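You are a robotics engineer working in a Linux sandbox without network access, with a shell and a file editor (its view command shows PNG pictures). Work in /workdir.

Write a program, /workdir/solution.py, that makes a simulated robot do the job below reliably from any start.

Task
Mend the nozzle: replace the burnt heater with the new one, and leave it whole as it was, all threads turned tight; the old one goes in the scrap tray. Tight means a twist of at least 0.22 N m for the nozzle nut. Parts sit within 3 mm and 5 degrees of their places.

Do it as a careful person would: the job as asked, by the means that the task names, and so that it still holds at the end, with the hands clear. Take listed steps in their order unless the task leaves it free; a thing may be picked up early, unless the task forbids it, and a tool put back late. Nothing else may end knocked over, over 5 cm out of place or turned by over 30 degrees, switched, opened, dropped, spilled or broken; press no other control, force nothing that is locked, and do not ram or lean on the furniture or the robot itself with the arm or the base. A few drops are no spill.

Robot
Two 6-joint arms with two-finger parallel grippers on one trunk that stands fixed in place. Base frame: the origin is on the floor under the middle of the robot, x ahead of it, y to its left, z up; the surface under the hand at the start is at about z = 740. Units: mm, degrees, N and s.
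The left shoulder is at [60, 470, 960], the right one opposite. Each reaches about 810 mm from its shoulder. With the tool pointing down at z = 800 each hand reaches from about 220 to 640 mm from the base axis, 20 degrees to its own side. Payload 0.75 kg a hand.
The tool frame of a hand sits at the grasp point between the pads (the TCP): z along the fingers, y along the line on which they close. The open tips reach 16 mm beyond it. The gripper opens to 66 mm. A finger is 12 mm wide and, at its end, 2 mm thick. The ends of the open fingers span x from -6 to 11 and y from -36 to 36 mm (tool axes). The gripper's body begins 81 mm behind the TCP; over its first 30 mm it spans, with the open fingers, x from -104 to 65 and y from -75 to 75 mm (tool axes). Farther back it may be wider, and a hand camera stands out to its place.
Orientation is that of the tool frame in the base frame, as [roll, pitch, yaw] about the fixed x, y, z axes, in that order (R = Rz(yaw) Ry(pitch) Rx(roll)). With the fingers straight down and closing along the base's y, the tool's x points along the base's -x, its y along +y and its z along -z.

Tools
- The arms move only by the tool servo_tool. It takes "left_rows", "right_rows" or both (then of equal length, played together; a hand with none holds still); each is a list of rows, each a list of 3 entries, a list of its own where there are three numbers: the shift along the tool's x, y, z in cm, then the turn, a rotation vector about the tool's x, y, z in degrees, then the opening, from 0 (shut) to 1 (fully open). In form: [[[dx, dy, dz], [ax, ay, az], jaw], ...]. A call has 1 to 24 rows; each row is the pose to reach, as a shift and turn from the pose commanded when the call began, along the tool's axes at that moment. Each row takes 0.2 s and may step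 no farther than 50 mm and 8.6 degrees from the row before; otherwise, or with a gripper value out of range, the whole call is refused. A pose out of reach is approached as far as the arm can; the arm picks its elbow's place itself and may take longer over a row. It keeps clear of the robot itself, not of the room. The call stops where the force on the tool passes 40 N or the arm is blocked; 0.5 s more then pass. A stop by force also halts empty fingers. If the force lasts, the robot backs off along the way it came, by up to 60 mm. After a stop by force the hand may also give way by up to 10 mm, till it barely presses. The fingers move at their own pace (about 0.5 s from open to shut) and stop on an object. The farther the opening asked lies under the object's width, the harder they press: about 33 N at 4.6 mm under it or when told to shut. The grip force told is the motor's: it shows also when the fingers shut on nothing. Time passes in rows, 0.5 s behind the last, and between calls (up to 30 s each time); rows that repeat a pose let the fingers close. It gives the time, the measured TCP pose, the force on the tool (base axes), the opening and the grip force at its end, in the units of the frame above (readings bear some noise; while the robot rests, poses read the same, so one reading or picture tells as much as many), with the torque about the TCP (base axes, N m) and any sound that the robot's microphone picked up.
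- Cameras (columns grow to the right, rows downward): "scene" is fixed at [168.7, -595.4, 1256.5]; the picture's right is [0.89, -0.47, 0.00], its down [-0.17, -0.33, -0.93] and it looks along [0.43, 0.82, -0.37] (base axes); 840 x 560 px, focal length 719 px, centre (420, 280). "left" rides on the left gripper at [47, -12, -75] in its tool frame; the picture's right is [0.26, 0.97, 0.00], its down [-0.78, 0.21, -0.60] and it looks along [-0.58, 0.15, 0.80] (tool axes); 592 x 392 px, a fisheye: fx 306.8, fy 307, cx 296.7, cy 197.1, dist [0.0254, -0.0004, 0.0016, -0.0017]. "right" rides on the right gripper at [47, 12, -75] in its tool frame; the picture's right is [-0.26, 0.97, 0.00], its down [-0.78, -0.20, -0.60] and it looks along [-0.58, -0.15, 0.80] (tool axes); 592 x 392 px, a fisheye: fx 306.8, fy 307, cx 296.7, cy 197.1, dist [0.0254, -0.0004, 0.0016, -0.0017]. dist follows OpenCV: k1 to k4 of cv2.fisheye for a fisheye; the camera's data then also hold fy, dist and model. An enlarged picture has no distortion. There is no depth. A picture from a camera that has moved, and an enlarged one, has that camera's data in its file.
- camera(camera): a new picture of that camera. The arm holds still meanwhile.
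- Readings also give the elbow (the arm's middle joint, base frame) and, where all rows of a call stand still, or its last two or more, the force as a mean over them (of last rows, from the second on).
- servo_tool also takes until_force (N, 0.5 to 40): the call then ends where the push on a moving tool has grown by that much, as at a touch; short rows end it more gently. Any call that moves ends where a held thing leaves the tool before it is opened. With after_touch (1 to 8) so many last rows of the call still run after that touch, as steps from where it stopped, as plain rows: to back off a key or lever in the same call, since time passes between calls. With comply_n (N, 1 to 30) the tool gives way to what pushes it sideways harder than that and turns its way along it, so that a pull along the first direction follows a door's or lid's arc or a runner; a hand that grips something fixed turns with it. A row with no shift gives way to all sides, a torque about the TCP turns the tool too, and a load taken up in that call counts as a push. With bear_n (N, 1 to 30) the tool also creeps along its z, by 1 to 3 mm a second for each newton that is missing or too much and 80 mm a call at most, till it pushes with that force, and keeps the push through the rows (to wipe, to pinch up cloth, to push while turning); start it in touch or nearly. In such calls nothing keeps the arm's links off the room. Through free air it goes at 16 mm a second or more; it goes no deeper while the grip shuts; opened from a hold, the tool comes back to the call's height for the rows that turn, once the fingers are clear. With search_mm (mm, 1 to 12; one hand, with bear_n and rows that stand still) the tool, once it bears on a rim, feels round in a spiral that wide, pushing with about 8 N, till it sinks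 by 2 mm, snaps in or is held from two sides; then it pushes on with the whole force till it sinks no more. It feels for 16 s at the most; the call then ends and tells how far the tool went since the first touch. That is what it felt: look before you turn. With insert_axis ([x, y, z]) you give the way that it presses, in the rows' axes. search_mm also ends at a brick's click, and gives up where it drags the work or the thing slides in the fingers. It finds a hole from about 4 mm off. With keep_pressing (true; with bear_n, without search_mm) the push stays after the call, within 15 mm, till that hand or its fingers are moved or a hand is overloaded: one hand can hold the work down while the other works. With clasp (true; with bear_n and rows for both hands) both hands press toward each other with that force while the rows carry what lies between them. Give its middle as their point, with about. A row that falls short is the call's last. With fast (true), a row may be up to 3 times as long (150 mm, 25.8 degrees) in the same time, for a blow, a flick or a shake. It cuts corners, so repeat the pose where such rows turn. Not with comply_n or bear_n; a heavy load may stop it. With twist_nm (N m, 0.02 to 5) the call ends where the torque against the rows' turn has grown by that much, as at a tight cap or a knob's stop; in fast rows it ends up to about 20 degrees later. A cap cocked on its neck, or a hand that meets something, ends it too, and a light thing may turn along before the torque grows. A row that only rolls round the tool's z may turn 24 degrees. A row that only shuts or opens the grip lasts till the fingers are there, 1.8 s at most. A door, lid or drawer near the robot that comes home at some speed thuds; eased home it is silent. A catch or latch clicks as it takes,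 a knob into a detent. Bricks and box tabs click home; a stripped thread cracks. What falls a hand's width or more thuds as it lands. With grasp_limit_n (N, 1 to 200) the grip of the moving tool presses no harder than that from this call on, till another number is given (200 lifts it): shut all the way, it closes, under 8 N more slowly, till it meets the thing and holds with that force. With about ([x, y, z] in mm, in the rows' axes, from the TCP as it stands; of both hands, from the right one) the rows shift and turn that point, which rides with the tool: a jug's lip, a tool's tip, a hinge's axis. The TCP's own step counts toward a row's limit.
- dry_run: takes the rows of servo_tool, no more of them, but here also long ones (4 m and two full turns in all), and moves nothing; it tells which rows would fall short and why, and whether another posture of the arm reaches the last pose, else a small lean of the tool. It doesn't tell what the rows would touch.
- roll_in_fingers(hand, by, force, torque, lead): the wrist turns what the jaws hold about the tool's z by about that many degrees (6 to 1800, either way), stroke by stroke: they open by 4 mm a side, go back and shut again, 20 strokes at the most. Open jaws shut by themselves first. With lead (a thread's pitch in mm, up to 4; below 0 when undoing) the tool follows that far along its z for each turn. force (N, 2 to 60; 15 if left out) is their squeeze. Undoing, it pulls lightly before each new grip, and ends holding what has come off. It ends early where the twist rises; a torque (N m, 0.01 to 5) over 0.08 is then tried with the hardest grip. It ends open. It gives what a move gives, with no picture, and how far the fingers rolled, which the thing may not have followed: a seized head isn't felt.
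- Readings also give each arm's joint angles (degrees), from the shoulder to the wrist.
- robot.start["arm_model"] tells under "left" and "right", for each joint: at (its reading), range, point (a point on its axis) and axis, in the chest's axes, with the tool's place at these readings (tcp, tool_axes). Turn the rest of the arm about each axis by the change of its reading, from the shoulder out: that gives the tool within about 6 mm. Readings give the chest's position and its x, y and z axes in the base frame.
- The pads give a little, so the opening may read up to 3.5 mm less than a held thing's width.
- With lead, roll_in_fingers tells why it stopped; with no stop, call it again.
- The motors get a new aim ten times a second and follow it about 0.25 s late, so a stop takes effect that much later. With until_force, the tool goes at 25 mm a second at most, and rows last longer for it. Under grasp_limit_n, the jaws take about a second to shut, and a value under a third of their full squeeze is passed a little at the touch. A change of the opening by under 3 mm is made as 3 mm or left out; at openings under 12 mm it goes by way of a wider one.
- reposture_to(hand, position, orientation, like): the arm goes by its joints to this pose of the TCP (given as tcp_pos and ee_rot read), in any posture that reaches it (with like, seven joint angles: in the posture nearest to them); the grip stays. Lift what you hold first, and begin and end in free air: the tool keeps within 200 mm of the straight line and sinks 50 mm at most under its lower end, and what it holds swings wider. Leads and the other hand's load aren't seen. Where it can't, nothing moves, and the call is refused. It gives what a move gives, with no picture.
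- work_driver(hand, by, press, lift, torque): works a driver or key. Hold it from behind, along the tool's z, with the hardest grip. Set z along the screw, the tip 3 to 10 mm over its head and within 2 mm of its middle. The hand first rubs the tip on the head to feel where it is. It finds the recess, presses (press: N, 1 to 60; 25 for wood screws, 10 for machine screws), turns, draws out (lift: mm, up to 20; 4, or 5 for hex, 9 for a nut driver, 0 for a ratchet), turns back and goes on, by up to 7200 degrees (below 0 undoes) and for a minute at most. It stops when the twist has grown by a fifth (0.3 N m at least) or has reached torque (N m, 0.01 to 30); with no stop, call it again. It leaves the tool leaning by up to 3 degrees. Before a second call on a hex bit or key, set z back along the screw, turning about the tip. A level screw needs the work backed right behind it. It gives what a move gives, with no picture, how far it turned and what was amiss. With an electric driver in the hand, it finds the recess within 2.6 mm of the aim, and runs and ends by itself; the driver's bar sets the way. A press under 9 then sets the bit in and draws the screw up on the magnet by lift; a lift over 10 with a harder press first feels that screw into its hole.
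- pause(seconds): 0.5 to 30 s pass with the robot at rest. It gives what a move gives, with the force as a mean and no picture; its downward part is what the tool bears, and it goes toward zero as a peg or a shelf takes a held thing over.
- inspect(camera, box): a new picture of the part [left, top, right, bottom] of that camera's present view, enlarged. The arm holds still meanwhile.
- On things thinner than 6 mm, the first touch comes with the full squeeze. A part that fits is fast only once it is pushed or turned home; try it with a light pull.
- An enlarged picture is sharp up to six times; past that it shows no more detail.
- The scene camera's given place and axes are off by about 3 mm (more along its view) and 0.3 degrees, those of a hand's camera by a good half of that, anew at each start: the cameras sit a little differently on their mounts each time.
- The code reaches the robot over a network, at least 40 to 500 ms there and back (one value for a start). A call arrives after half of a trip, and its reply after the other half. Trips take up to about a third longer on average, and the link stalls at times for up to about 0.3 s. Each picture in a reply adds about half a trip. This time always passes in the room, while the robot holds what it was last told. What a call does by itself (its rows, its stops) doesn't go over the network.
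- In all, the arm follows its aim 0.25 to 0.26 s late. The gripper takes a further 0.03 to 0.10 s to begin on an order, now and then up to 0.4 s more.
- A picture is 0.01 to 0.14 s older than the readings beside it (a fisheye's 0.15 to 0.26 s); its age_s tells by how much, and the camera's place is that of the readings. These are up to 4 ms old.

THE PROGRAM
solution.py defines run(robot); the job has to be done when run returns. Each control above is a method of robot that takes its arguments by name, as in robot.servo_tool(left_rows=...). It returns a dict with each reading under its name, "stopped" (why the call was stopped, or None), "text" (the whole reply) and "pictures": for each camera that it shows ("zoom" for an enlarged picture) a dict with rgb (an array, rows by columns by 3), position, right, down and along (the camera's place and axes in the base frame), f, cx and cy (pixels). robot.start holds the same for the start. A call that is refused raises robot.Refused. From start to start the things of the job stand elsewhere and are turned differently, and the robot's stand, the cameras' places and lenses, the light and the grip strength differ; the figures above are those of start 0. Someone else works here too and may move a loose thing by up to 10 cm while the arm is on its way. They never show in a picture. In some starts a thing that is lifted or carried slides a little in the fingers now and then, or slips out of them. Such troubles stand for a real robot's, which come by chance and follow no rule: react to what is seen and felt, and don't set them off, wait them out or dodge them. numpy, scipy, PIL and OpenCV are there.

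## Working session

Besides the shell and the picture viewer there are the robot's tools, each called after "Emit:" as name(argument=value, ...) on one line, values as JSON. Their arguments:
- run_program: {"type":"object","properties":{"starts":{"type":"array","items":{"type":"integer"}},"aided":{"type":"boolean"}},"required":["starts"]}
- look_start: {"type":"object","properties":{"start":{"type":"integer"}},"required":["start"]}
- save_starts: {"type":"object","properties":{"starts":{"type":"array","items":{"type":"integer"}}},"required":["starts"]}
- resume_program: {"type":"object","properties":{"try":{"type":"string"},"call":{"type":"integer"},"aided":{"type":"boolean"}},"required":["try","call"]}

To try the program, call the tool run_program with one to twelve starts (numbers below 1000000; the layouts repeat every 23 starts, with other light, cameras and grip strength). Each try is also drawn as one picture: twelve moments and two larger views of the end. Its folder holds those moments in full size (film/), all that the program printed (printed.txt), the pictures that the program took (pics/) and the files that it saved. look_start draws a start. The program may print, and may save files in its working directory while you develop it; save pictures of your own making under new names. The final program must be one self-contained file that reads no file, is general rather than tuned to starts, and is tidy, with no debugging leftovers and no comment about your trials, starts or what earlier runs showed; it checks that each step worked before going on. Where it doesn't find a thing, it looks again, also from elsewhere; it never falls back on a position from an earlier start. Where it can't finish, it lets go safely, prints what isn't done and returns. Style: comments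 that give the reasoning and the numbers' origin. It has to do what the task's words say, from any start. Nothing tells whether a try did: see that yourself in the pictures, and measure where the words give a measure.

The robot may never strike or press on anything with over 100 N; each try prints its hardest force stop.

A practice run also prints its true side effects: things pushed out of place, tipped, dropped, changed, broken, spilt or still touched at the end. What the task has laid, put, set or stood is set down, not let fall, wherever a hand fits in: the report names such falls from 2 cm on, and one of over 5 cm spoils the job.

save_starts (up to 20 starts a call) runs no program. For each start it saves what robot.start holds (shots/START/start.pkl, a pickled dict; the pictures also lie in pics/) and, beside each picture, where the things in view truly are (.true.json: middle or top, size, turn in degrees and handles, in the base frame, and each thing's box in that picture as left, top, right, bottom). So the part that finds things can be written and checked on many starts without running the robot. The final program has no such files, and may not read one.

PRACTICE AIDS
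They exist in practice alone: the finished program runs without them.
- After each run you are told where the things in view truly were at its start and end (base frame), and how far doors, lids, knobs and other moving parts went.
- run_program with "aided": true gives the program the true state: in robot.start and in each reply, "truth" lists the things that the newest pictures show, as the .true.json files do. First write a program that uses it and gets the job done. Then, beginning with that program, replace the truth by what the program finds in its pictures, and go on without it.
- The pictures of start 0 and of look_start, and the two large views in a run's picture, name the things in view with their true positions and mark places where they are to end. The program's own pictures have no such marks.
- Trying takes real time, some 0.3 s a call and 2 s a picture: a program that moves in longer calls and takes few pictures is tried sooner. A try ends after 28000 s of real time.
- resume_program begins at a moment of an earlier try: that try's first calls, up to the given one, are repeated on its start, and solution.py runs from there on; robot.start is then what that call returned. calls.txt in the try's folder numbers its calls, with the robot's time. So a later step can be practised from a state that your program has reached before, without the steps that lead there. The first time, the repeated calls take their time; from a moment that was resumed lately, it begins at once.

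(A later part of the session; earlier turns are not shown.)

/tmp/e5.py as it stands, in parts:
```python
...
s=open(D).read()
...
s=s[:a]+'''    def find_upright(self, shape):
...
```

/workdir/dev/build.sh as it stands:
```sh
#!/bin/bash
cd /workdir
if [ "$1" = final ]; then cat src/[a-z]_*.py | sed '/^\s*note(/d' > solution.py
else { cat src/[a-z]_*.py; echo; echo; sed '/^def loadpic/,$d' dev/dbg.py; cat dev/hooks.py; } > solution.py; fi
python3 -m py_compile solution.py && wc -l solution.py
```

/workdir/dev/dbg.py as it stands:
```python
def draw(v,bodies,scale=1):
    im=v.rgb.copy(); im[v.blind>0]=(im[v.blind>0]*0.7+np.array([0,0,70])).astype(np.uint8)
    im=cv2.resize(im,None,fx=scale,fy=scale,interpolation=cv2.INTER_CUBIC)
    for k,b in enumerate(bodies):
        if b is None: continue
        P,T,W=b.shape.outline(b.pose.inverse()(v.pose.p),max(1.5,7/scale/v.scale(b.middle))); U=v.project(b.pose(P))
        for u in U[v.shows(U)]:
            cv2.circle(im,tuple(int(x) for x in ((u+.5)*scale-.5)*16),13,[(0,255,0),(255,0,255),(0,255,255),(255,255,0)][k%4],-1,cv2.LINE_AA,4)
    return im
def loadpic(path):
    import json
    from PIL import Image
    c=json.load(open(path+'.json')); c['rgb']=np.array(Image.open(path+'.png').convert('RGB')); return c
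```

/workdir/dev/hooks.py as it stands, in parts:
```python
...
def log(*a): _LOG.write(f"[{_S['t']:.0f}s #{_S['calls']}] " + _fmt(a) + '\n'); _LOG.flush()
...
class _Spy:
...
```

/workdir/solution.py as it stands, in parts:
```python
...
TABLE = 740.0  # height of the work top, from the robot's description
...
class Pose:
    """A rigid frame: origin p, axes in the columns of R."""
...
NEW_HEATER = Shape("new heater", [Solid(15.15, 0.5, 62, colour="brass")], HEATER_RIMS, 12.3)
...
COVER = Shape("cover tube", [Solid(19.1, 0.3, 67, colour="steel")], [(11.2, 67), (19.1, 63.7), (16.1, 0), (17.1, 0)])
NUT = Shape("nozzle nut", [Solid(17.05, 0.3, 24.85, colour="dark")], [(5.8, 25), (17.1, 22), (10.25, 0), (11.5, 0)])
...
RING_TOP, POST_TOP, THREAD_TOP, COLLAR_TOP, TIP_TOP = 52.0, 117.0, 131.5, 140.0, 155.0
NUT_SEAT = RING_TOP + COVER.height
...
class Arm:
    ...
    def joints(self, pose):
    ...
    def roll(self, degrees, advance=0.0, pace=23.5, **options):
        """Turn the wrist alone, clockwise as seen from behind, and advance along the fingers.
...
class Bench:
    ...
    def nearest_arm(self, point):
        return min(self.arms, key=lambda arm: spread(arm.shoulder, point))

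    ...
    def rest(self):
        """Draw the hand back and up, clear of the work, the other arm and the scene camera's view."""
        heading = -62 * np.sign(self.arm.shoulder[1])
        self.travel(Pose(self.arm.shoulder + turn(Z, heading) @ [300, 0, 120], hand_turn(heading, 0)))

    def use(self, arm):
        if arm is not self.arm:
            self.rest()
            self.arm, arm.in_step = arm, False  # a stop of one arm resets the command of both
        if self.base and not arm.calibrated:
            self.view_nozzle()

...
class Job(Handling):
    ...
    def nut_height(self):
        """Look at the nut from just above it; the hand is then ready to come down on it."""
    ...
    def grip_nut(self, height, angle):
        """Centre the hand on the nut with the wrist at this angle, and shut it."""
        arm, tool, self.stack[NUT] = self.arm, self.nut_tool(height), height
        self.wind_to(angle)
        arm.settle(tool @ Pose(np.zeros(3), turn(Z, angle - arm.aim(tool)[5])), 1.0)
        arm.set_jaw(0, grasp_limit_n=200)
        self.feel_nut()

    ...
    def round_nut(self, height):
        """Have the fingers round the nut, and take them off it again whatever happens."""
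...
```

Emit:
run_program(starts=[330,331,332,333,334,335,336,337,338,339,340,341])

```text
start 330: the program ran to its end; ended at 921 s after 419 calls; force stops 0; side effects: none; picture: runs/058_start330/film.png
truly, at the start (base frame, mm): insulating ring middle [490.0, -100.0, 787.0], turned -90.0 degrees; new heater middle [475.0, 111.0, 771.0], turned -154.0 degrees; cover tube middle [490.0, -100.0, 825.0], turned -90.0 degrees; copper tip middle [490.0, -100.0, 877.0], turned -90.0 degrees; nozzle nut middle [490.0, -100.0, 872.0], turned -90.0 degrees; scrap top [560.0, -340.0, 744.0], turned -90.0 degrees; geared core middle [360.0, 280.0, 780.0], turned -81.0 degrees
truly, at the end (base frame, mm): insulating ring middle [490.0, -100.0, 787.0], turned -90.0 degrees; new heater middle [490.0, -100.0, 823.0], turned 174.0 degrees; cover tube middle [491.0, -100.0, 825.0], turned -35.0 degrees; copper tip middle [490.0, -100.0, 877.0], turned -89.0 degrees; nozzle nut middle [490.0, -100.0, 872.0], turned -49.0 degrees; burnt heater middle [561.0, -340.0, 775.0], turned -120.0 degrees; scrap top [561.0, -340.0, 744.0], turned -90.0 degrees; geared core middle [360.0, 280.0, 780.0], turned -81.0 degrees
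Trying again, since the right arm did not get there (stopped in row 8 (right hand): the held thing left the tool; the commanded pose is now the measured one).
Done: the heater is replaced and the nut is tight.

start 331: the program ran to its end; ended at 742 s after 326 calls; force stops 0; side effects: none; picture: runs/058_start331/film.png
truly, at the start (base frame, mm): insulating ring middle [490.0, 100.0, 787.0], turned -90.0 degrees; new heater middle [448.0, 272.0, 771.0], turned 122.0 degrees; cover tube middle [490.0, 100.0, 825.0], turned -90.0 degrees; copper tip middle [490.0, 100.0, 877.0], turned -90.0 degrees; nozzle nut middle [490.0, 100.0, 872.0], turned -90.0 degrees; scrap top [560.0, -140.0, 744.0], turned -90.0 degrees; geared core middle [360.0, 480.0, 780.0], turned -81.0 degrees; scrap tray middle [560.0, -140.0, 757.0], turned -90.0 degrees; tip holder middle [570.0, 470.0, 751.0], turned -90.0 degrees
truly, at the end (base frame, mm): insulating ring middle [490.0, 100.0, 787.0], turned -90.0 degrees; new heater middle [490.0, 101.0, 823.0], turned 110.0 degrees; cover tube middle [491.0, 100.0, 825.0], turned -87.0 degrees; copper tip middle [490.0, 100.0, 877.0], turned -90.0 degrees; nozzle nut middle [490.0, 100.0, 872.0], turned -103.0 degrees; burnt heater middle [564.0, -141.0, 775.0], turned -130.0 degrees; scrap top [560.0, -140.0, 744.0], turned -90.0 degrees; geared core middle [360.0, 480.0, 780.0], turned -81.0 degrees
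Done: the heater is replaced and the nut is tight.

start 332: the program ran to its end; ended at 791 s after 340 calls; force stops 0; side effects: none; picture: runs/058_start332/film.png
truly, at the start (base frame, mm): insulating ring middle [540.0, 150.0, 787.0], turned -90.0 degrees; new heater middle [447.0, 72.0, 771.0], turned -127.0 degrees; cover tube middle [540.0, 150.0, 825.0], turned -90.0 degrees; copper tip middle [540.0, 150.0, 877.0], turned -90.0 degrees; nozzle nut middle [540.0, 150.0, 872.0], turned -90.0 degrees; scrap top [610.0, -90.0, 744.0], turned -90.0 degrees; scrap tray middle [610.0, -90.0, 757.0], turned -90.0 degrees; geared core middle [410.0, 530.0, 780.0], turned -81.0 degrees
truly, at the end (base frame, mm): insulating ring middle [540.0, 150.0, 787.0], turned -90.0 degrees; new heater middle [540.0, 150.0, 823.0], turned -114.0 degrees; cover tube middle [540.0, 150.0, 825.0], turned -90.0 degrees; copper tip middle [540.0, 150.0, 877.0], turned -90.0 degrees; nozzle nut middle [540.0, 150.0, 872.0], turned -107.0 degrees; burnt heater middle [598.0, -119.0, 775.0], turned -138.0 degrees; scrap top [610.0, -90.0, 744.0], turned -90.0 degrees
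Done: the heater is replaced and the nut is tight.

start 333: the program ran to its end; ended at 846 s after 358 calls; force stops 0; side effects: none; picture: runs/058_start333/film.png
truly, at the start (base frame, mm): insulating ring middle [490.0, 100.0, 787.0], turned -90.0 degrees; new heater middle [422.0, 222.0, 771.0], turned -153.0 degrees; cover tube middle [490.0, 100.0, 825.0], turned -90.0 degrees; copper tip middle [490.0, 100.0, 877.0], turned -90.0 degrees; nozzle nut middle [490.0, 100.0, 872.0], turned -90.0 degrees; scrap top [560.0, -140.0, 744.0], turned -90.0 degrees; geared core middle [360.0, 480.0, 780.0], turned -81.0 degrees; scrap tray middle [560.0, -140.0, 757.0], turned -90.0 degrees
truly, at the end (base frame, mm): insulating ring middle [490.0, 100.0, 787.0], turned -90.0 degrees; new heater middle [490.0, 100.0, 823.0], turned -160.0 degrees; cover tube middle [491.0, 100.0, 825.0], turned -87.0 degrees; copper tip middle [490.0, 100.0, 877.0], turned -90.0 degrees; nozzle nut middle [490.0, 100.0, 872.0], turned -101.0 degrees; burnt heater middle [565.0, -140.0, 775.0], turned -130.0 degrees; scrap top [562.0, -138.0, 744.0], turned -90.0 degrees; geared core middle [360.0, 480.0, 780.0], turned -81.0 degrees
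Done: the heater is replaced and the nut is tight.

start 334: the program ran to its end; ended at 784 s after 323 calls; force stops 0; side effects: none; picture: runs/058_start334/film.png
truly, at the start (base frame, mm): insulating ring middle [490.0, 200.0, 787.0], turned -90.0 degrees; new heater middle [588.0, 108.0, 771.0], turned -102.0 degrees; cover tube middle [490.0, 200.0, 825.0], turned -90.0 degrees; copper tip middle [490.0, 200.0, 877.0], turned -90.0 degrees; nozzle nut middle [490.0, 200.0, 872.0], turned -90.0 degrees; scrap top [560.0, -40.0, 744.0], turned -90.0 degrees; scrap tray middle [560.0, -40.0, 757.0], turned -90.0 degrees
truly, at the end (base frame, mm): insulating ring middle [490.0, 200.0, 787.0], turned -90.0 degrees; new heater middle [490.0, 200.0, 823.0], turned -101.0 degrees; cover tube middle [491.0, 199.0, 825.0], turned -88.0 degrees; copper tip middle [490.0, 200.0, 877.0], turned -90.0 degrees; nozzle nut middle [490.0, 200.0, 872.0], turned -131.0 degrees; burnt heater middle [565.0, -12.0, 775.0], turned -130.0 degrees; scrap top [560.0, -40.0, 744.0], turned -90.0 degrees
Done: the heater is replaced and the nut is tight.

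start 335: the program ran to its end; ended at 864 s after 393 calls; force stops 0; side effects: none; picture: runs/058_start335/film.png
truly, at the start (base frame, mm): insulating ring middle [490.0, 100.0, 787.0], turned -90.0 degrees; new heater middle [638.0, 84.0, 771.0], turned 33.0 degrees; cover tube middle [490.0, 100.0, 825.0], turned -90.0 degrees; copper tip middle [490.0, 100.0, 877.0], turned -90.0 degrees; nozzle nut middle [490.0, 100.0, 872.0], turned -90.0 degrees; scrap top [560.0, -140.0, 744.0], turned -90.0 degrees; scrap tray middle [560.0, -140.0, 757.0], turned -90.0 degrees; geared core middle [360.0, 480.0, 780.0], turned -81.0 degrees
truly, at the end (base frame, mm): insulating ring middle [490.0, 100.0, 787.0], turned -90.0 degrees; cover tube middle [491.0, 100.0, 825.0], turned -87.0 degrees; copper tip middle [490.0, 100.0, 877.0], turned -90.0 degrees; nozzle nut middle [490.0, 100.0, 872.0], turned -116.0 degrees; burnt heater middle [560.0, -139.0, 775.0], turned -131.0 degrees; scrap top [561.0, -139.0, 744.0], turned -90.0 degrees; geared core middle [360.0, 480.0, 780.0], turned -81.0 degrees
Done: the heater is replaced and the nut is tight.

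start 336: the program ran to its end; ended at 877 s after 354 calls; force stops 0; side effects: none; picture: runs/058_start336/film.png
truly, at the start (base frame, mm): insulating ring middle [490.0, 100.0, 787.0], turned -90.0 degrees; new heater middle [322.0, 102.0, 771.0], turned -42.0 degrees; cover tube middle [490.0, 100.0, 825.0], turned -90.0 degrees; copper tip middle [490.0, 100.0, 877.0], turned -90.0 degrees; nozzle nut middle [490.0, 100.0, 872.0], turned -90.0 degrees; scrap top [560.0, -140.0, 744.0], turned -90.0 degrees; scrap tray middle [560.0, -140.0, 757.0], turned -90.0 degrees
truly, at the end (base frame, mm): insulating ring middle [490.0, 100.0, 787.0], turned -90.0 degrees; new heater middle [490.0, 100.0, 823.0], turned -23.0 degrees; cover tube middle [491.0, 100.0, 825.0], turned -103.0 degrees; copper tip middle [490.0, 100.0, 877.0], turned -90.0 degrees; nozzle nut middle [490.0, 100.0, 872.0], turned -123.0 degrees; burnt heater middle [564.0, -138.0, 775.0], turned -129.0 degrees; scrap top [561.0, -140.0, 744.0], turned -90.0 degrees; geared core middle [360.0, 480.0, 780.0], turned -81.0 degrees
Done: the heater is replaced and the nut is tight.

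start 337: the program ran to its end; ended at 785 s after 326 calls; force stops 0; side effects: none; picture: runs/058_start337/film.png
truly, at the start (base frame, mm): insulating ring middle [490.0, 100.0, 787.0], turned -90.0 degrees; new heater middle [392.0, 104.0, 771.0], turned 141.0 degrees; cover tube middle [490.0, 100.0, 825.0], turned -90.0 degrees; copper tip middle [490.0, 100.0, 877.0], turned -90.0 degrees; nozzle nut middle [490.0, 100.0, 872.0], turned -90.0 degrees; scrap top [560.0, -140.0, 744.0], turned -90.0 degrees; scrap tray middle [560.0, -140.0, 757.0], turned -90.0 degrees; geared core middle [360.0, 480.0, 780.0], turned -81.0 degrees
truly, at the end (base frame, mm): insulating ring middle [490.0, 100.0, 787.0], turned -90.0 degrees; new heater middle [490.0, 100.0, 823.0], turned -177.0 degrees; cover tube middle [491.0, 100.0, 825.0], turned -87.0 degrees; copper tip middle [490.0, 100.0, 877.0], turned -90.0 degrees; nozzle nut middle [490.0, 100.0, 872.0], turned -102.0 degrees; burnt heater middle [559.0, -140.0, 775.0], turned -134.0 degrees; scrap top [560.0, -140.0, 744.0], turned -90.0 degrees; geared core middle [360.0, 480.0, 780.0], turned -81.0 degrees
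Done: the heater is replaced and the nut is tight.

start 338: the program ran to its end; ended at 756 s after 343 calls; force stops 0; side effects: none; picture: runs/058_start338/film.png
truly, at the start (base frame, mm): insulating ring middle [490.0, 200.0, 787.0], turned -90.0 degrees; new heater middle [575.0, 251.0, 771.0], turned -12.0 degrees; cover tube middle [490.0, 200.0, 825.0], turned -90.0 degrees; copper tip middle [490.0, 200.0, 877.0], turned -90.0 degrees; nozzle nut middle [490.0, 200.0, 872.0], turned -90.0 degrees; scrap top [560.0, -40.0, 744.0], turned -90.0 degrees; scrap tray middle [560.0, -40.0, 757.0], turned -90.0 degrees
truly, at the end (base frame, mm): insulating ring middle [490.0, 200.0, 787.0], turned -90.0 degrees; new heater middle [490.0, 201.0, 823.0], turned 16.0 degrees; cover tube middle [490.0, 201.0, 825.0], turned -75.0 degrees; copper tip middle [490.0, 200.0, 877.0], turned -94.0 degrees; nozzle nut middle [490.0, 200.0, 872.0], turned -179.0 degrees; burnt heater middle [573.0, -8.0, 775.0], turned -86.0 degrees; scrap top [560.0, -40.0, 744.0], turned -90.0 degrees
Trying again, since the cover tube is not where it was.
Done: the heater is replaced and the nut is tight.

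start 339: the program ran to its end; ended at 789 s after 344 calls; force stops 0; side effects: none; picture: runs/058_start339/film.png
truly, at the start (base frame, mm): insulating ring middle [490.0, -100.0, 787.0], turned -90.0 degrees; new heater middle [617.0, 81.0, 771.0], turned 119.0 degrees; cover tube middle [490.0, -100.0, 825.0], turned -90.0 degrees; copper tip middle [490.0, -100.0, 877.0], turned -90.0 degrees; nozzle nut middle [490.0, -100.0, 872.0], turned -90.0 degrees; scrap top [560.0, -340.0, 744.0], turned -90.0 degrees; geared core middle [360.0, 280.0, 780.0], turned -81.0 degrees; scrap tray middle [560.0, -340.0, 757.0], turned -90.0 degrees; tip holder middle [570.0, 270.0, 751.0], turned -90.0 degrees
truly, at the end (base frame, mm): insulating ring middle [490.0, -100.0, 787.0], turned -90.0 degrees; new heater middle [490.0, -100.0, 823.0], turned 57.0 degrees; cover tube middle [490.0, -99.0, 825.0], turned -94.0 degrees; copper tip middle [490.0, -100.0, 877.0], turned -90.0 degrees; nozzle nut middle [490.0, -100.0, 872.0], turned -113.0 degrees; burnt heater middle [564.0, -339.0, 775.0], turned -118.0 degrees; scrap top [560.0, -340.0, 744.0], turned -90.0 degrees; geared core middle [360.0, 280.0, 780.0], turned -81.0 degrees
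Done: the heater is replaced and the nut is tight.

start 340: the program ran to its end; ended at 662 s after 317 calls; force stops 0; side effects: none; picture: runs/058_start340/film.png
truly, at the start (base frame, mm): insulating ring middle [490.0, 200.0, 787.0], turned -90.0 degrees; new heater middle [602.0, 165.0, 771.0], turned 176.0 degrees; cover tube middle [490.0, 200.0, 825.0], turned -90.0 degrees; copper tip middle [490.0, 200.0, 877.0], turned -90.0 degrees; nozzle nut middle [490.0, 200.0, 872.0], turned -90.0 degrees; scrap top [560.0, -40.0, 744.0], turned -90.0 degrees; scrap tray middle [560.0, -40.0, 757.0], turned -90.0 degrees
truly, at the end (base frame, mm): insulating ring middle [490.0, 200.0, 787.0], turned -90.0 degrees; new heater middle [490.0, 200.0, 823.0], turned 176.0 degrees; cover tube middle [491.0, 200.0, 825.0], turned -85.0 degrees; copper tip middle [490.0, 200.0, 877.0], turned -90.0 degrees; nozzle nut middle [490.0, 200.0, 872.0], turned -133.0 degrees; burnt heater middle [549.0, -8.0, 775.0], turned -87.0 degrees; scrap top [560.0, -40.0, 744.0], turned -90.0 degrees
Done: the heater is replaced and the nut is tight.

start 341: the program ran to its end; ended at 711 s after 296 calls; force stops 0; side effects: none; picture: runs/058_start341/film.png
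truly, at the start (base frame, mm): insulating ring middle [490.0, 200.0, 787.0], turned -90.0 degrees; new heater middle [587.0, 114.0, 771.0], turned 99.0 degrees; cover tube middle [490.0, 200.0, 825.0], turned -90.0 degrees; copper tip middle [490.0, 200.0, 877.0], turned -90.0 degrees; nozzle nut middle [490.0, 200.0, 872.0], turned -90.0 degrees; scrap top [560.0, -40.0, 744.0], turned -90.0 degrees; scrap tray middle [560.0, -40.0, 757.0], turned -90.0 degrees
truly, at the end (base frame, mm): insulating ring middle [490.0, 200.0, 787.0], turned -90.0 degrees; cover tube middle [491.0, 200.0, 825.0], turned -90.0 degrees; copper tip middle [490.0, 200.0, 877.0], turned -90.0 degrees; nozzle nut middle [490.0, 200.0, 872.0], turned -90.0 degrees; burnt heater middle [564.0, -8.0, 775.0], turned -132.0 degrees; scrap top [561.0, -41.0, 744.0], turned -90.0 degrees
Done: the heater is replaced and the nut is tight.
```

```bash
cd /workdir; python3 - <<'EOF'
from PIL import Image
ims=[Image.open(f'runs/058_start{s}/film.png').crop((20,600,620,1000)).resize((450,300)) for s in range(330,342)]
m=Image.new('RGB',(1800,900))
for i,im in enumerate(ims): m.paste(im,(i%4*450,i//4*300))
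m.save('/tmp/m.png')
EOF
```

```text
(no output)
```

View /tmp/m.png

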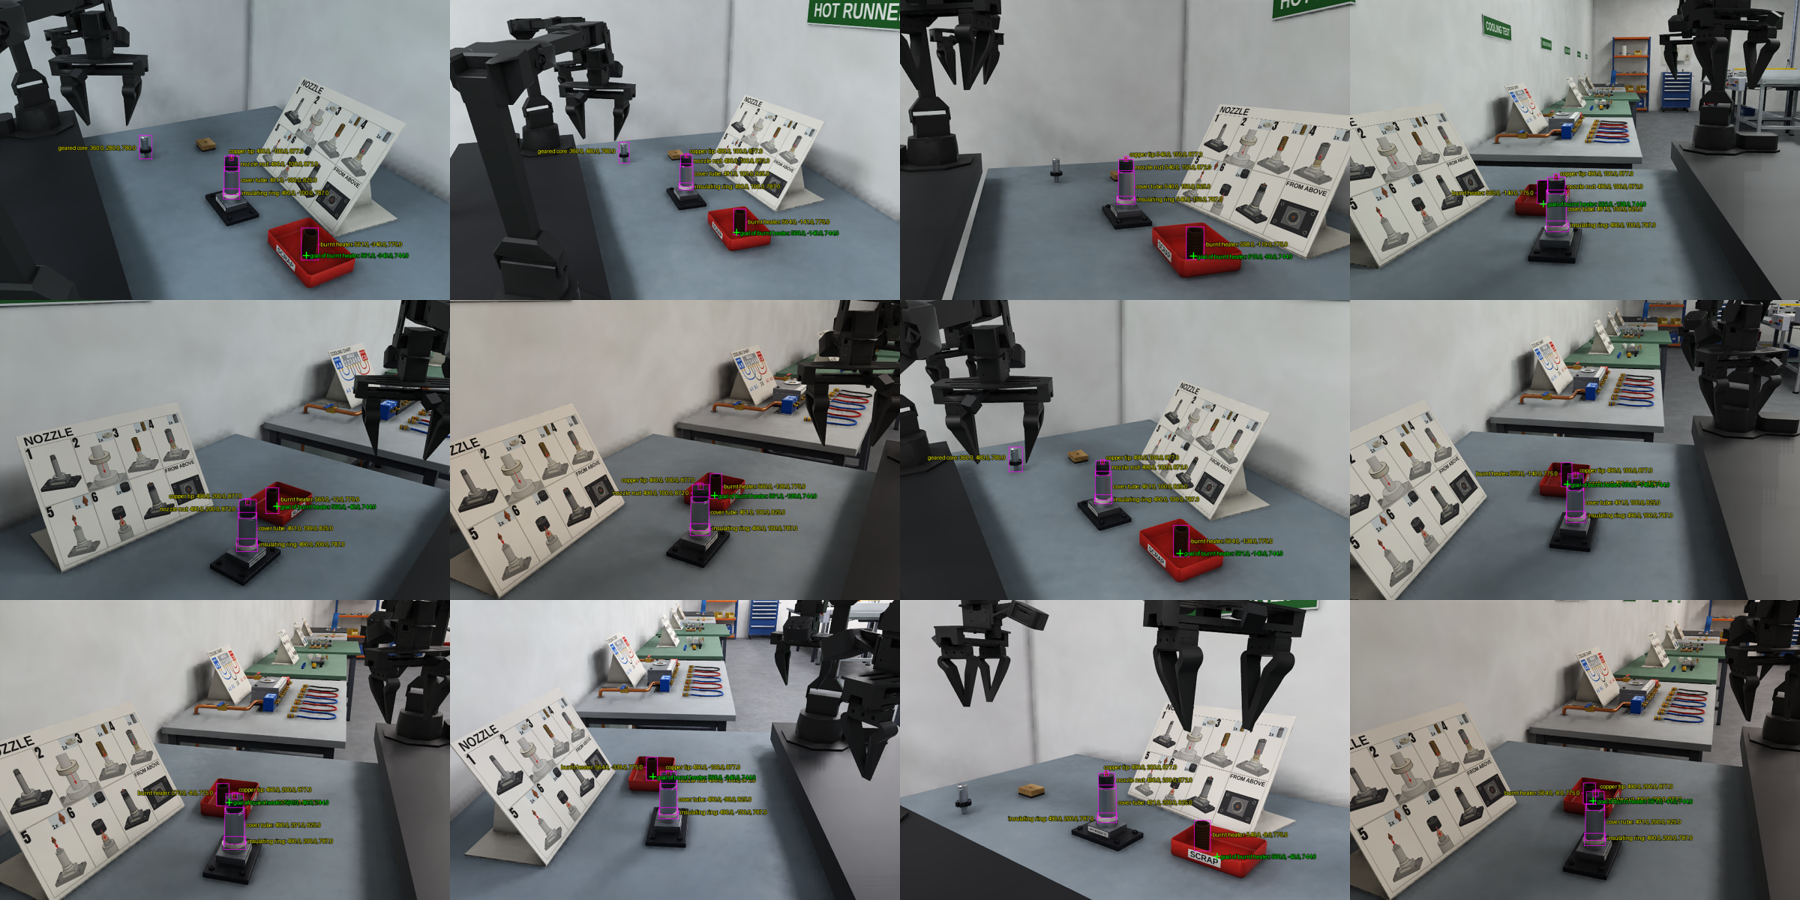

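View /workdir/runs/058_start341/film.png

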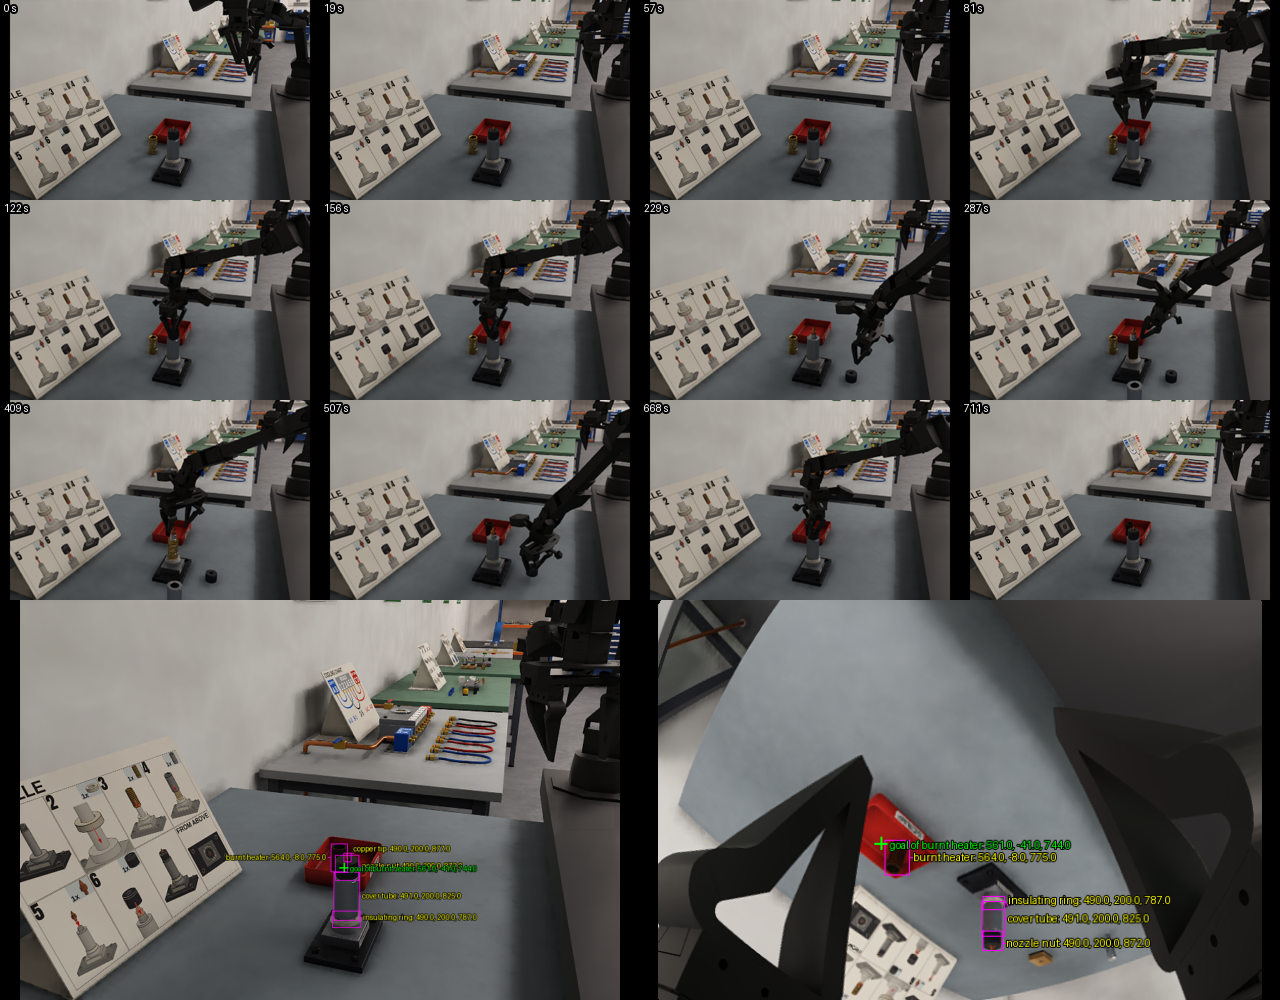

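```bash
cd /workdir; tail -3 runs/058_start330/calls.txt; cat > dev/e25.py <<'EOF'


# resume a finished try: load the nut with 0.3 N m; the true angles then tell whether it gave way
class _Resumed:
    def __init__(s, robot):
        s._r = robot
        pics = {c: robot.camera(camera=c)['pictures'][c] for c in ('scene', 'left', 'right')}
        model = {'left': {'point': [0, [60, 470, 0]]}, 'right': {'point': [0, [60, -470, 0]]}}
        s.start = {'chest position': [0, 0, 960], 'arm_model': model, **robot.start, **robot.pause(seconds=0.5), 'pictures': pics}
    def __getattr__(s, k): return getattr(s._r, k)
def nut_truth(robot, side):
    t = robot.camera(camera=side).get('truth')
    return [(x['centre'], x['yaw']) for x in (t if isinstance(t, list) else sum(t.values(), [])) if x['name'] == 'nozzle nut']
def _run(robot):
    job = Job(robot)
    job.base = Pose([490, -100, TABLE])
    job.stack = {COVER: RING_TOP, NEW_HEATER: RING_TOP, NUT: NUT_SEAT}
    for job.arm in job.arms: job.rest()
    job.use(job.nearest_arm(job.base.p)); arm = job.arm
    height = job.nut_height(); print('height over seat', height - NUT_SEAT, nut_truth(robot, arm.side))
    with job.round_nut(height):
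        job.grip_nut(height, -60)
        print('gripped', round(arm.twist, 3), nut_truth(robot, arm.side))
        for _ in range(30):
            arm.roll(1.5)
            print(round(arm.joints(arm.reading)[5], 1), round(arm.twist, 3), nut_truth(robot, arm.side))
            if -arm.twist > 0.5: break
    print('after', nut_truth(robot, arm.side))
    job.rest()
def run(robot):
    _run(_Spy(_Resumed(robot))); log('END')
EOF
dev/build.sh; cat dev/e25.py >> solution.py; python3 -m py_compile solution.py
```

```text
417 914.9 s inspect
418 915.7 s inspect
419 921.1 s servo_tool
2043 solution.py
```

Emit:
resume_program(try="058_start330", call=419, aided=true)

```text
start 330: the program ran to its end; ended at 998 s after 89 calls; force stops 0; side effects: none; picture: runs/059_start330/film.png
truly, at the start (base frame, mm): insulating ring middle [490.0, -100.0, 787.0], turned -90.0 degrees; new heater middle [475.0, 111.0, 771.0], turned -154.0 degrees; cover tube middle [490.0, -100.0, 825.0], turned -90.0 degrees; copper tip middle [490.0, -100.0, 877.0], turned -90.0 degrees; nozzle nut middle [490.0, -100.0, 872.0], turned -90.0 degrees; scrap top [560.0, -340.0, 744.0], turned -90.0 degrees; geared core middle [360.0, 280.0, 780.0], turned -81.0 degrees
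truly, at the end (base frame, mm): insulating ring middle [490.0, -100.0, 787.0], turned -90.0 degrees; cover tube middle [491.0, -100.0, 825.0], turned -35.0 degrees; copper tip middle [490.0, -100.0, 877.0], turned -89.0 degrees; nozzle nut middle [490.0, -100.0, 872.0], turned -51.0 degrees; burnt heater middle [561.0, -340.0, 775.0], turned -120.0 degrees; scrap top [561.0, -340.0, 744.0], turned -90.0 degrees; geared core middle [360.0, 280.0, 780.0], turned -81.0 degrees
height over seat 0.18891155026290107 [([490.0, -100.0, 872.0], -49.0)]
gripped -0.027 [([490.0, -100.0, 872.0], -49.0)]
-59.9 -0.295 [([490.0, -100.0, 872.0], -49.0)]
-58.7 -0.344 [([490.0, -100.0, 872.0], -49.0)]
-56.8 -0.273 [([490.0, -100.0, 872.0], -49.0)]
-55.6 -0.317 [([490.0, -100.0, 872.0], -50.0)]
-53.9 -0.247 [([490.0, -100.0, 872.0], -50.0)]
-52.3 -0.226 [([490.0, -100.0, 872.0], -50.0)]
-50.2 -0.112 [([490.0, -100.0, 872.0], -50.0)]
-48.5 -0.114 [([490.0, -100.0, 872.0], -50.0)]
-47.3 -0.063 [([490.0, -100.0, 872.0], -50.0)]
-45.7 -0.132 [([490.0, -100.0, 872.0], -50.0)]
-44.3 -0.162 [([490.0, -100.0, 872.0], -50.0)]
-43.3 -0.222 [([490.0, -100.0, 872.0], -50.0)]
-42.0 -0.281 [([490.0, -100.0, 872.0], -50.0)]
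-40.8 -0.352 [([490.0, -100.0, 872.0], -50.0)]
-39.1 -0.451 [([490.0, -100.0, 872.0], -50.0)]
-38.2 -0.469 [([490.0, -100.0, 872.0], -50.0)]
-36.7 -0.479 [([490.0, -100.0, 872.0], -50.0)]
-34.9 -0.478 [([490.0, -100.0, 872.0], -50.0)]
-33.5 -0.387 [([490.0, -100.0, 872.0], -50.0)]
-31.9 -0.407 [([490.0, -100.0, 872.0], -51.0)]
-30.7 -0.47 [([490.0, -100.0, 872.0], -51.0)]
-28.8 -0.425 [([490.0, -100.0, 872.0], -51.0)]
-26.6 -0.213 [([490.0, -100.0, 872.0], -51.0)]
-25.1 -0.223 [([490.0, -100.0, 872.0], -51.0)]
-23.6 -0.21 [([490.0, -100.0, 872.0], -51.0)]
-22.2 -0.23 [([490.0, -100.0, 872.0], -51.0)]
-20.9 -0.287 [([490.0, -100.0, 872.0], -51.0)]
-19.6 -0.341 [([490.0, -100.0, 872.0], -51.0)]
-18.3 -0.393 [([490.0, -100.0, 872.0], -51.0)]
-17.1 -0.432 [([490.0, -100.0, 872.0], -51.0)]
after [([490.0, -100.0, 872.0], -51.0)]
```

```bash
cd /workdir; cp /tmp/final_058.py solution.py; md5sum solution.py
```

```text
073afa5b6aa8bda3b2234cb0cac5acf7  solution.py
```

Emit:
run_program(starts=[342,343,344,345,346,347,348,349,350,351,352,353])

```text
start 342: the program ran to its end; ended at 721 s after 357 calls; force stops 0; side effects: none; picture: runs/060_start342/film.png
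truly, at the start (base frame, mm): insulating ring middle [540.0, 150.0, 787.0], turned -90.0 degrees; new heater middle [453.0, 108.0, 771.0], turned 4.0 degrees; cover tube middle [540.0, 150.0, 825.0], turned -90.0 degrees; copper tip middle [540.0, 150.0, 877.0], turned -90.0 degrees; nozzle nut middle [540.0, 150.0, 872.0], turned -90.0 degrees; scrap top [610.0, -90.0, 744.0], turned -90.0 degrees; geared core middle [410.0, 530.0, 780.0], turned -81.0 degrees; scrap tray middle [610.0, -90.0, 757.0], turned -90.0 degrees; tip holder middle [620.0, 520.0, 751.0], turned -90.0 degrees
truly, at the end (base frame, mm): insulating ring middle [540.0, 151.0, 787.0], turned -90.0 degrees; new heater middle [540.0, 150.0, 823.0], turned -59.0 degrees; cover tube middle [541.0, 150.0, 825.0], turned -89.0 degrees; copper tip middle [540.0, 150.0, 877.0], turned -90.0 degrees; nozzle nut middle [540.0, 150.0, 872.0], turned -111.0 degrees; burnt heater middle [597.0, -88.0, 775.0], turned -143.0 degrees; scrap top [610.0, -89.0, 744.0], turned -90.0 degrees
Done: the heater is replaced and the nut is tight.

start 343: the program ran to its end; ended at 699 s after 340 calls; force stops 0; side effects: none; picture: runs/060_start343/film.png
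truly, at the start (base frame, mm): insulating ring middle [490.0, 200.0, 787.0], turned -90.0 degrees; new heater middle [587.0, 155.0, 771.0], turned -157.0 degrees; cover tube middle [490.0, 200.0, 825.0], turned -90.0 degrees; copper tip middle [490.0, 200.0, 877.0], turned -90.0 degrees; nozzle nut middle [490.0, 200.0, 872.0], turned -90.0 degrees; scrap top [560.0, -40.0, 744.0], turned -90.0 degrees; scrap tray middle [560.0, -40.0, 757.0], turned -90.0 degrees; geared core middle [360.0, 580.0, 780.0], turned -81.0 degrees
truly, at the end (base frame, mm): insulating ring middle [490.0, 200.0, 787.0], turned -90.0 degrees; cover tube middle [491.0, 200.0, 825.0], turned -91.0 degrees; copper tip middle [490.0, 200.0, 877.0], turned -90.0 degrees; nozzle nut middle [490.0, 200.0, 872.0], turned -91.0 degrees; burnt heater middle [560.0, -38.0, 775.0], turned -128.0 degrees; scrap top [560.0, -40.0, 744.0], turned -90.0 degrees
Done: the heater is replaced and the nut is tight.

start 344: the program ran to its end; ended at 789 s after 373 calls; force stops 0; side effects: none; picture: runs/060_start344/film.png
truly, at the start (base frame, mm): insulating ring middle [490.0, 100.0, 787.0], turned -90.0 degrees; new heater middle [408.0, 94.0, 771.0], turned 12.0 degrees; cover tube middle [490.0, 100.0, 825.0], turned -90.0 degrees; copper tip middle [490.0, 100.0, 877.0], turned -90.0 degrees; nozzle nut middle [490.0, 100.0, 872.0], turned -90.0 degrees; scrap top [560.0, -140.0, 744.0], turned -90.0 degrees; geared core middle [360.0, 480.0, 780.0], turned -81.0 degrees; scrap tray middle [560.0, -140.0, 757.0], turned -90.0 degrees
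truly, at the end (base frame, mm): insulating ring middle [490.0, 100.0, 787.0], turned -89.0 degrees; new heater middle [490.0, 100.0, 823.0], turned 32.0 degrees; cover tube middle [491.0, 100.0, 825.0], turned -86.0 degrees; copper tip middle [490.0, 100.0, 877.0], turned -91.0 degrees; nozzle nut middle [490.0, 100.0, 872.0], turned -103.0 degrees; burnt heater middle [566.0, -137.0, 775.0], turned -131.0 degrees; scrap top [560.0, -140.0, 744.0], turned -90.0 degrees; geared core middle [360.0, 480.0, 780.0], turned -81.0 degrees
Done: the heater is replaced and the nut is tight.

start 345: the program ran to its end; ended at 629 s after 306 calls; force stops 0; side effects: none; picture: runs/060_start345/film.png
truly, at the start (base frame, mm): insulating ring middle [490.0, 200.0, 787.0], turned -90.0 degrees; new heater middle [617.0, 241.0, 771.0], turned 145.0 degrees; cover tube middle [490.0, 200.0, 825.0], turned -90.0 degrees; copper tip middle [490.0, 200.0, 877.0], turned -90.0 degrees; nozzle nut middle [490.0, 200.0, 872.0], turned -90.0 degrees; scrap top [560.0, -40.0, 744.0], turned -90.0 degrees; geared core middle [360.0, 580.0, 780.0], turned -81.0 degrees; scrap tray middle [560.0, -40.0, 757.0], turned -90.0 degrees; tip holder middle [570.0, 570.0, 751.0], turned -90.0 degrees
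truly, at the end (base frame, mm): insulating ring middle [490.0, 200.0, 787.0], turned -90.0 degrees; new heater middle [490.0, 200.0, 823.0], turned 121.0 degrees; cover tube middle [491.0, 200.0, 825.0], turned -89.0 degrees; copper tip middle [490.0, 200.0, 877.0], turned -90.0 degrees; nozzle nut middle [490.0, 200.0, 872.0], turned -119.0 degrees; burnt heater middle [561.0, -10.0, 775.0], turned -116.0 degrees; scrap top [561.0, -41.0, 744.0], turned -90.0 degrees
Done: the heater is replaced and the nut is tight.

start 346: the program ran to its end; ended at 883 s after 428 calls; force stops 0; side effects: none; picture: runs/060_start346/film.png
truly, at the start (base frame, mm): insulating ring middle [490.0, 100.0, 787.0], turned -90.0 degrees; new heater middle [613.0, 209.0, 771.0], turned 55.0 degrees; cover tube middle [490.0, 100.0, 825.0], turned -90.0 degrees; copper tip middle [490.0, 100.0, 877.0], turned -90.0 degrees; nozzle nut middle [490.0, 100.0, 872.0], turned -90.0 degrees; scrap top [560.0, -140.0, 744.0], turned -90.0 degrees; scrap tray middle [560.0, -140.0, 757.0], turned -90.0 degrees; geared core middle [360.0, 480.0, 780.0], turned -81.0 degrees
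truly, at the end (base frame, mm): insulating ring middle [490.0, 100.0, 787.0], turned -90.0 degrees; cover tube middle [491.0, 100.0, 825.0], turned 4.0 degrees; copper tip middle [490.0, 100.0, 877.0], turned -90.0 degrees; nozzle nut middle [490.0, 100.0, 872.0], turned -102.0 degrees; burnt heater middle [564.0, -140.0, 775.0], turned -133.0 degrees; scrap top [561.0, -139.0, 744.0], turned -90.0 degrees; geared core middle [360.0, 480.0, 780.0], turned -81.0 degrees
Trying again, since the left arm did not get there (stopped in row 11 (left hand): the held thing left the tool; the commanded pose is now the measured one).
Trying again, since the cover tube is not where it was.
Done: the heater is replaced and the nut is tight.

start 347: the program ran to its end; ended at 711 s after 324 calls; force stops 0; side effects: none; picture: runs/060_start347/film.png
truly, at the start (base frame, mm): insulating ring middle [490.0, -100.0, 787.0], turned -90.0 degrees; new heater middle [553.0, 41.0, 771.0], turned 146.0 degrees; cover tube middle [490.0, -100.0, 825.0], turned -90.0 degrees; copper tip middle [490.0, -100.0, 877.0], turned -90.0 degrees; nozzle nut middle [490.0, -100.0, 872.0], turned -90.0 degrees; scrap top [560.0, -340.0, 744.0], turned -90.0 degrees; geared core middle [360.0, 280.0, 780.0], turned -81.0 degrees; scrap tray middle [560.0, -340.0, 757.0], turned -90.0 degrees
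truly, at the end (base frame, mm): insulating ring middle [490.0, -100.0, 787.0], turned -90.0 degrees; new heater middle [490.0, -100.0, 823.0], turned 116.0 degrees; cover tube middle [491.0, -100.0, 825.0], turned -93.0 degrees; copper tip middle [490.0, -100.0, 877.0], turned -90.0 degrees; nozzle nut middle [490.0, -100.0, 872.0], turned -110.0 degrees; burnt heater middle [565.0, -338.0, 775.0], turned -119.0 degrees; scrap top [560.0, -340.0, 744.0], turned -90.0 degrees; geared core middle [360.0, 280.0, 780.0], turned -81.0 degrees
Done: the heater is replaced and the nut is tight.

start 348: the program ran to its end; ended at 1075 s after 449 calls; force stops 0; side effects: none; picture: runs/060_start348/film.png
truly, at the start (base frame, mm): insulating ring middle [490.0, 100.0, 787.0], turned -90.0 degrees; new heater middle [639.0, 149.0, 771.0], turned 95.0 degrees; cover tube middle [490.0, 100.0, 825.0], turned -90.0 degrees; copper tip middle [490.0, 100.0, 877.0], turned -90.0 degrees; nozzle nut middle [490.0, 100.0, 872.0], turned -90.0 degrees; scrap top [560.0, -140.0, 744.0], turned -90.0 degrees; geared core middle [360.0, 480.0, 780.0], turned -81.0 degrees; scrap tray middle [560.0, -140.0, 757.0], turned -90.0 degrees; tip holder middle [570.0, 470.0, 751.0], turned -90.0 degrees
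truly, at the end (base frame, mm): insulating ring middle [490.0, 100.0, 787.0], turned -90.0 degrees; cover tube middle [490.0, 100.0, 825.0], turned -86.0 degrees; copper tip middle [490.0, 100.0, 877.0], turned -91.0 degrees; nozzle nut middle [490.0, 100.0, 872.0], turned 76.0 degrees; burnt heater middle [562.0, -139.0, 775.0], turned -131.0 degrees; scrap top [561.0, -139.0, 744.0], turned -90.0 degrees; geared core middle [360.0, 480.0, 780.0], turned -81.0 degrees
Trying again, since the left arm did not get there (stopped in row 22 (left hand): the held thing left the tool; the commanded pose is now the measured one).
Done: the heater is replaced and the nut is tight.

start 349: the program ran to its end; ended at 679 s after 332 calls; force stops 0; side effects: none; picture: runs/060_start349/film.png
truly, at the start (base frame, mm): insulating ring middle [490.0, 200.0, 787.0], turned -90.0 degrees; new heater middle [616.0, 153.0, 771.0], turned 48.0 degrees; cover tube middle [490.0, 200.0, 825.0], turned -90.0 degrees; copper tip middle [490.0, 200.0, 877.0], turned -90.0 degrees; nozzle nut middle [490.0, 200.0, 872.0], turned -90.0 degrees; scrap top [560.0, -40.0, 744.0], turned -90.0 degrees; scrap tray middle [560.0, -40.0, 757.0], turned -90.0 degrees
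truly, at the end (base frame, mm): insulating ring middle [490.0, 200.0, 787.0], turned -90.0 degrees; cover tube middle [491.0, 200.0, 825.0], turned -84.0 degrees; copper tip middle [490.0, 200.0, 877.0], turned -90.0 degrees; nozzle nut middle [490.0, 200.0, 872.0], turned -109.0 degrees; burnt heater middle [548.0, -9.0, 775.0], turned -118.0 degrees; scrap top [560.0, -40.0, 744.0], turned -90.0 degrees
Done: the heater is replaced and the nut is tight.

start 350: the program ran to its end; ended at 720 s after 343 calls; force stops 0; side effects: none; picture: runs/060_start350/film.png
truly, at the start (base frame, mm): insulating ring middle [490.0, 100.0, 787.0], turned -90.0 degrees; new heater middle [455.0, 223.0, 771.0], turned 58.0 degrees; cover tube middle [490.0, 100.0, 825.0], turned -90.0 degrees; copper tip middle [490.0, 100.0, 877.0], turned -90.0 degrees; nozzle nut middle [490.0, 100.0, 872.0], turned -90.0 degrees; scrap top [560.0, -140.0, 744.0], turned -90.0 degrees; geared core middle [360.0, 480.0, 780.0], turned -81.0 degrees; scrap tray middle [560.0, -140.0, 757.0], turned -90.0 degrees
truly, at the end (base frame, mm): insulating ring middle [490.0, 100.0, 787.0], turned -90.0 degrees; new heater middle [490.0, 100.0, 823.0], turned 52.0 degrees; cover tube middle [490.0, 100.0, 825.0], turned -86.0 degrees; copper tip middle [490.0, 100.0, 877.0], turned -88.0 degrees; nozzle nut middle [490.0, 100.0, 872.0], turned -99.0 degrees; burnt heater middle [560.0, -140.0, 775.0], turned -138.0 degrees; scrap top [560.0, -140.0, 744.0], turned -90.0 degrees; geared core middle [360.0, 480.0, 780.0], turned -81.0 degrees
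Done: the heater is replaced and the nut is tight.

start 351: the program ran to its end; ended at 792 s after 334 calls; force stops 0; side effects: none; picture: runs/060_start351/film.png
truly, at the start (base frame, mm): insulating ring middle [490.0, 100.0, 787.0], turned -90.0 degrees; new heater middle [499.0, 280.0, 771.0], turned -139.0 degrees; cover tube middle [490.0, 100.0, 825.0], turned -90.0 degrees; copper tip middle [490.0, 100.0, 877.0], turned -90.0 degrees; nozzle nut middle [490.0, 100.0, 872.0], turned -90.0 degrees; scrap top [560.0, -140.0, 744.0], turned -90.0 degrees; scrap tray middle [560.0, -140.0, 757.0], turned -90.0 degrees; geared core middle [360.0, 480.0, 780.0], turned -81.0 degrees
truly, at the end (base frame, mm): insulating ring middle [490.0, 100.0, 787.0], turned -90.0 degrees; new heater middle [490.0, 100.0, 823.0], turned -154.0 degrees; cover tube middle [491.0, 100.0, 825.0], turned -87.0 degrees; copper tip middle [490.0, 100.0, 877.0], turned -89.0 degrees; nozzle nut middle [490.0, 100.0, 872.0], turned -117.0 degrees; burnt heater middle [561.0, -139.0, 775.0], turned -129.0 degrees; scrap top [561.0, -139.0, 744.0], turned -90.0 degrees; geared core middle [360.0, 480.0, 780.0], turned -81.0 degrees
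Done: the heater is replaced and the nut is tight.

start 352: the program ran to its end; ended at 784 s after 359 calls; force stops 0; side effects: none; picture: runs/060_start352/film.png
truly, at the start (base frame, mm): insulating ring middle [490.0, -150.0, 787.0], turned -90.0 degrees; new heater middle [529.0, 98.0, 771.0], turned 47.0 degrees; cover tube middle [490.0, -150.0, 825.0], turned -90.0 degrees; copper tip middle [490.0, -150.0, 877.0], turned -90.0 degrees; nozzle nut middle [490.0, -150.0, 872.0], turned -90.0 degrees; scrap top [560.0, -390.0, 744.0], turned -90.0 degrees; geared core middle [360.0, 230.0, 780.0], turned -81.0 degrees
truly, at the end (base frame, mm): insulating ring middle [490.0, -150.0, 787.0], turned -91.0 degrees; new heater middle [490.0, -150.0, 823.0], turned -3.0 degrees; cover tube middle [490.0, -150.0, 825.0], turned -96.0 degrees; copper tip middle [490.0, -150.0, 877.0], turned -88.0 degrees; nozzle nut middle [490.0, -150.0, 872.0], turned -111.0 degrees; burnt heater middle [563.0, -391.0, 775.0], turned -123.0 degrees; scrap top [561.0, -390.0, 744.0], turned -90.0 degrees; geared core middle [360.0, 230.0, 780.0], turned -81.0 degrees
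Trying again, since the right arm did not get there (stopped in row 7 (right hand): the held thing left the tool; the commanded pose is now the measured one).
Done: the heater is replaced and the nut is tight.

start 353: the program ran to its end; ended at 758 s after 320 calls; force stops 0; side effects: none; picture: runs/060_start353/film.png
truly, at the start (base frame, mm): insulating ring middle [490.0, -100.0, 787.0], turned -90.0 degrees; new heater middle [475.0, 111.0, 771.0], turned -154.0 degrees; cover tube middle [490.0, -100.0, 825.0], turned -90.0 degrees; nozzle nut middle [490.0, -100.0, 872.0], turned -90.0 degrees; scrap top [560.0, -340.0, 744.0], turned -90.0 degrees; geared core middle [360.0, 280.0, 780.0], turned -81.0 degrees; scrap tray middle [560.0, -340.0, 757.0], turned -90.0 degrees
truly, at the end (base frame, mm): insulating ring middle [490.0, -100.0, 787.0], turned -90.0 degrees; new heater middle [490.0, -100.0, 823.0], turned 147.0 degrees; cover tube middle [491.0, -100.0, 825.0], turned -94.0 degrees; copper tip middle [490.0, -100.0, 877.0], turned -90.0 degrees; nozzle nut middle [490.0, -100.0, 872.0], turned -122.0 degrees; burnt heater middle [564.0, -340.0, 775.0], turned -118.0 degrees; scrap top [560.0, -340.0, 744.0], turned -90.0 degrees; geared core middle [360.0, 280.0, 780.0], turned -81.0 degrees
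Done: the heater is replaced and the nut is tight.
```

```bash
cd /workdir; python3 - <<'EOF'
from PIL import Image
ss=[346,348,352,343]
m=Image.new('RGB',(1920,900))
for i,s in enumerate(ss): m.paste(Image.open(f'runs/060_start{s}/film.png').crop((0,0,1280,600)).resize((960,450)),(i%2*960,i//2*450))
m.save('/tmp/m.png')
EOF
```

```text
(no output)
```

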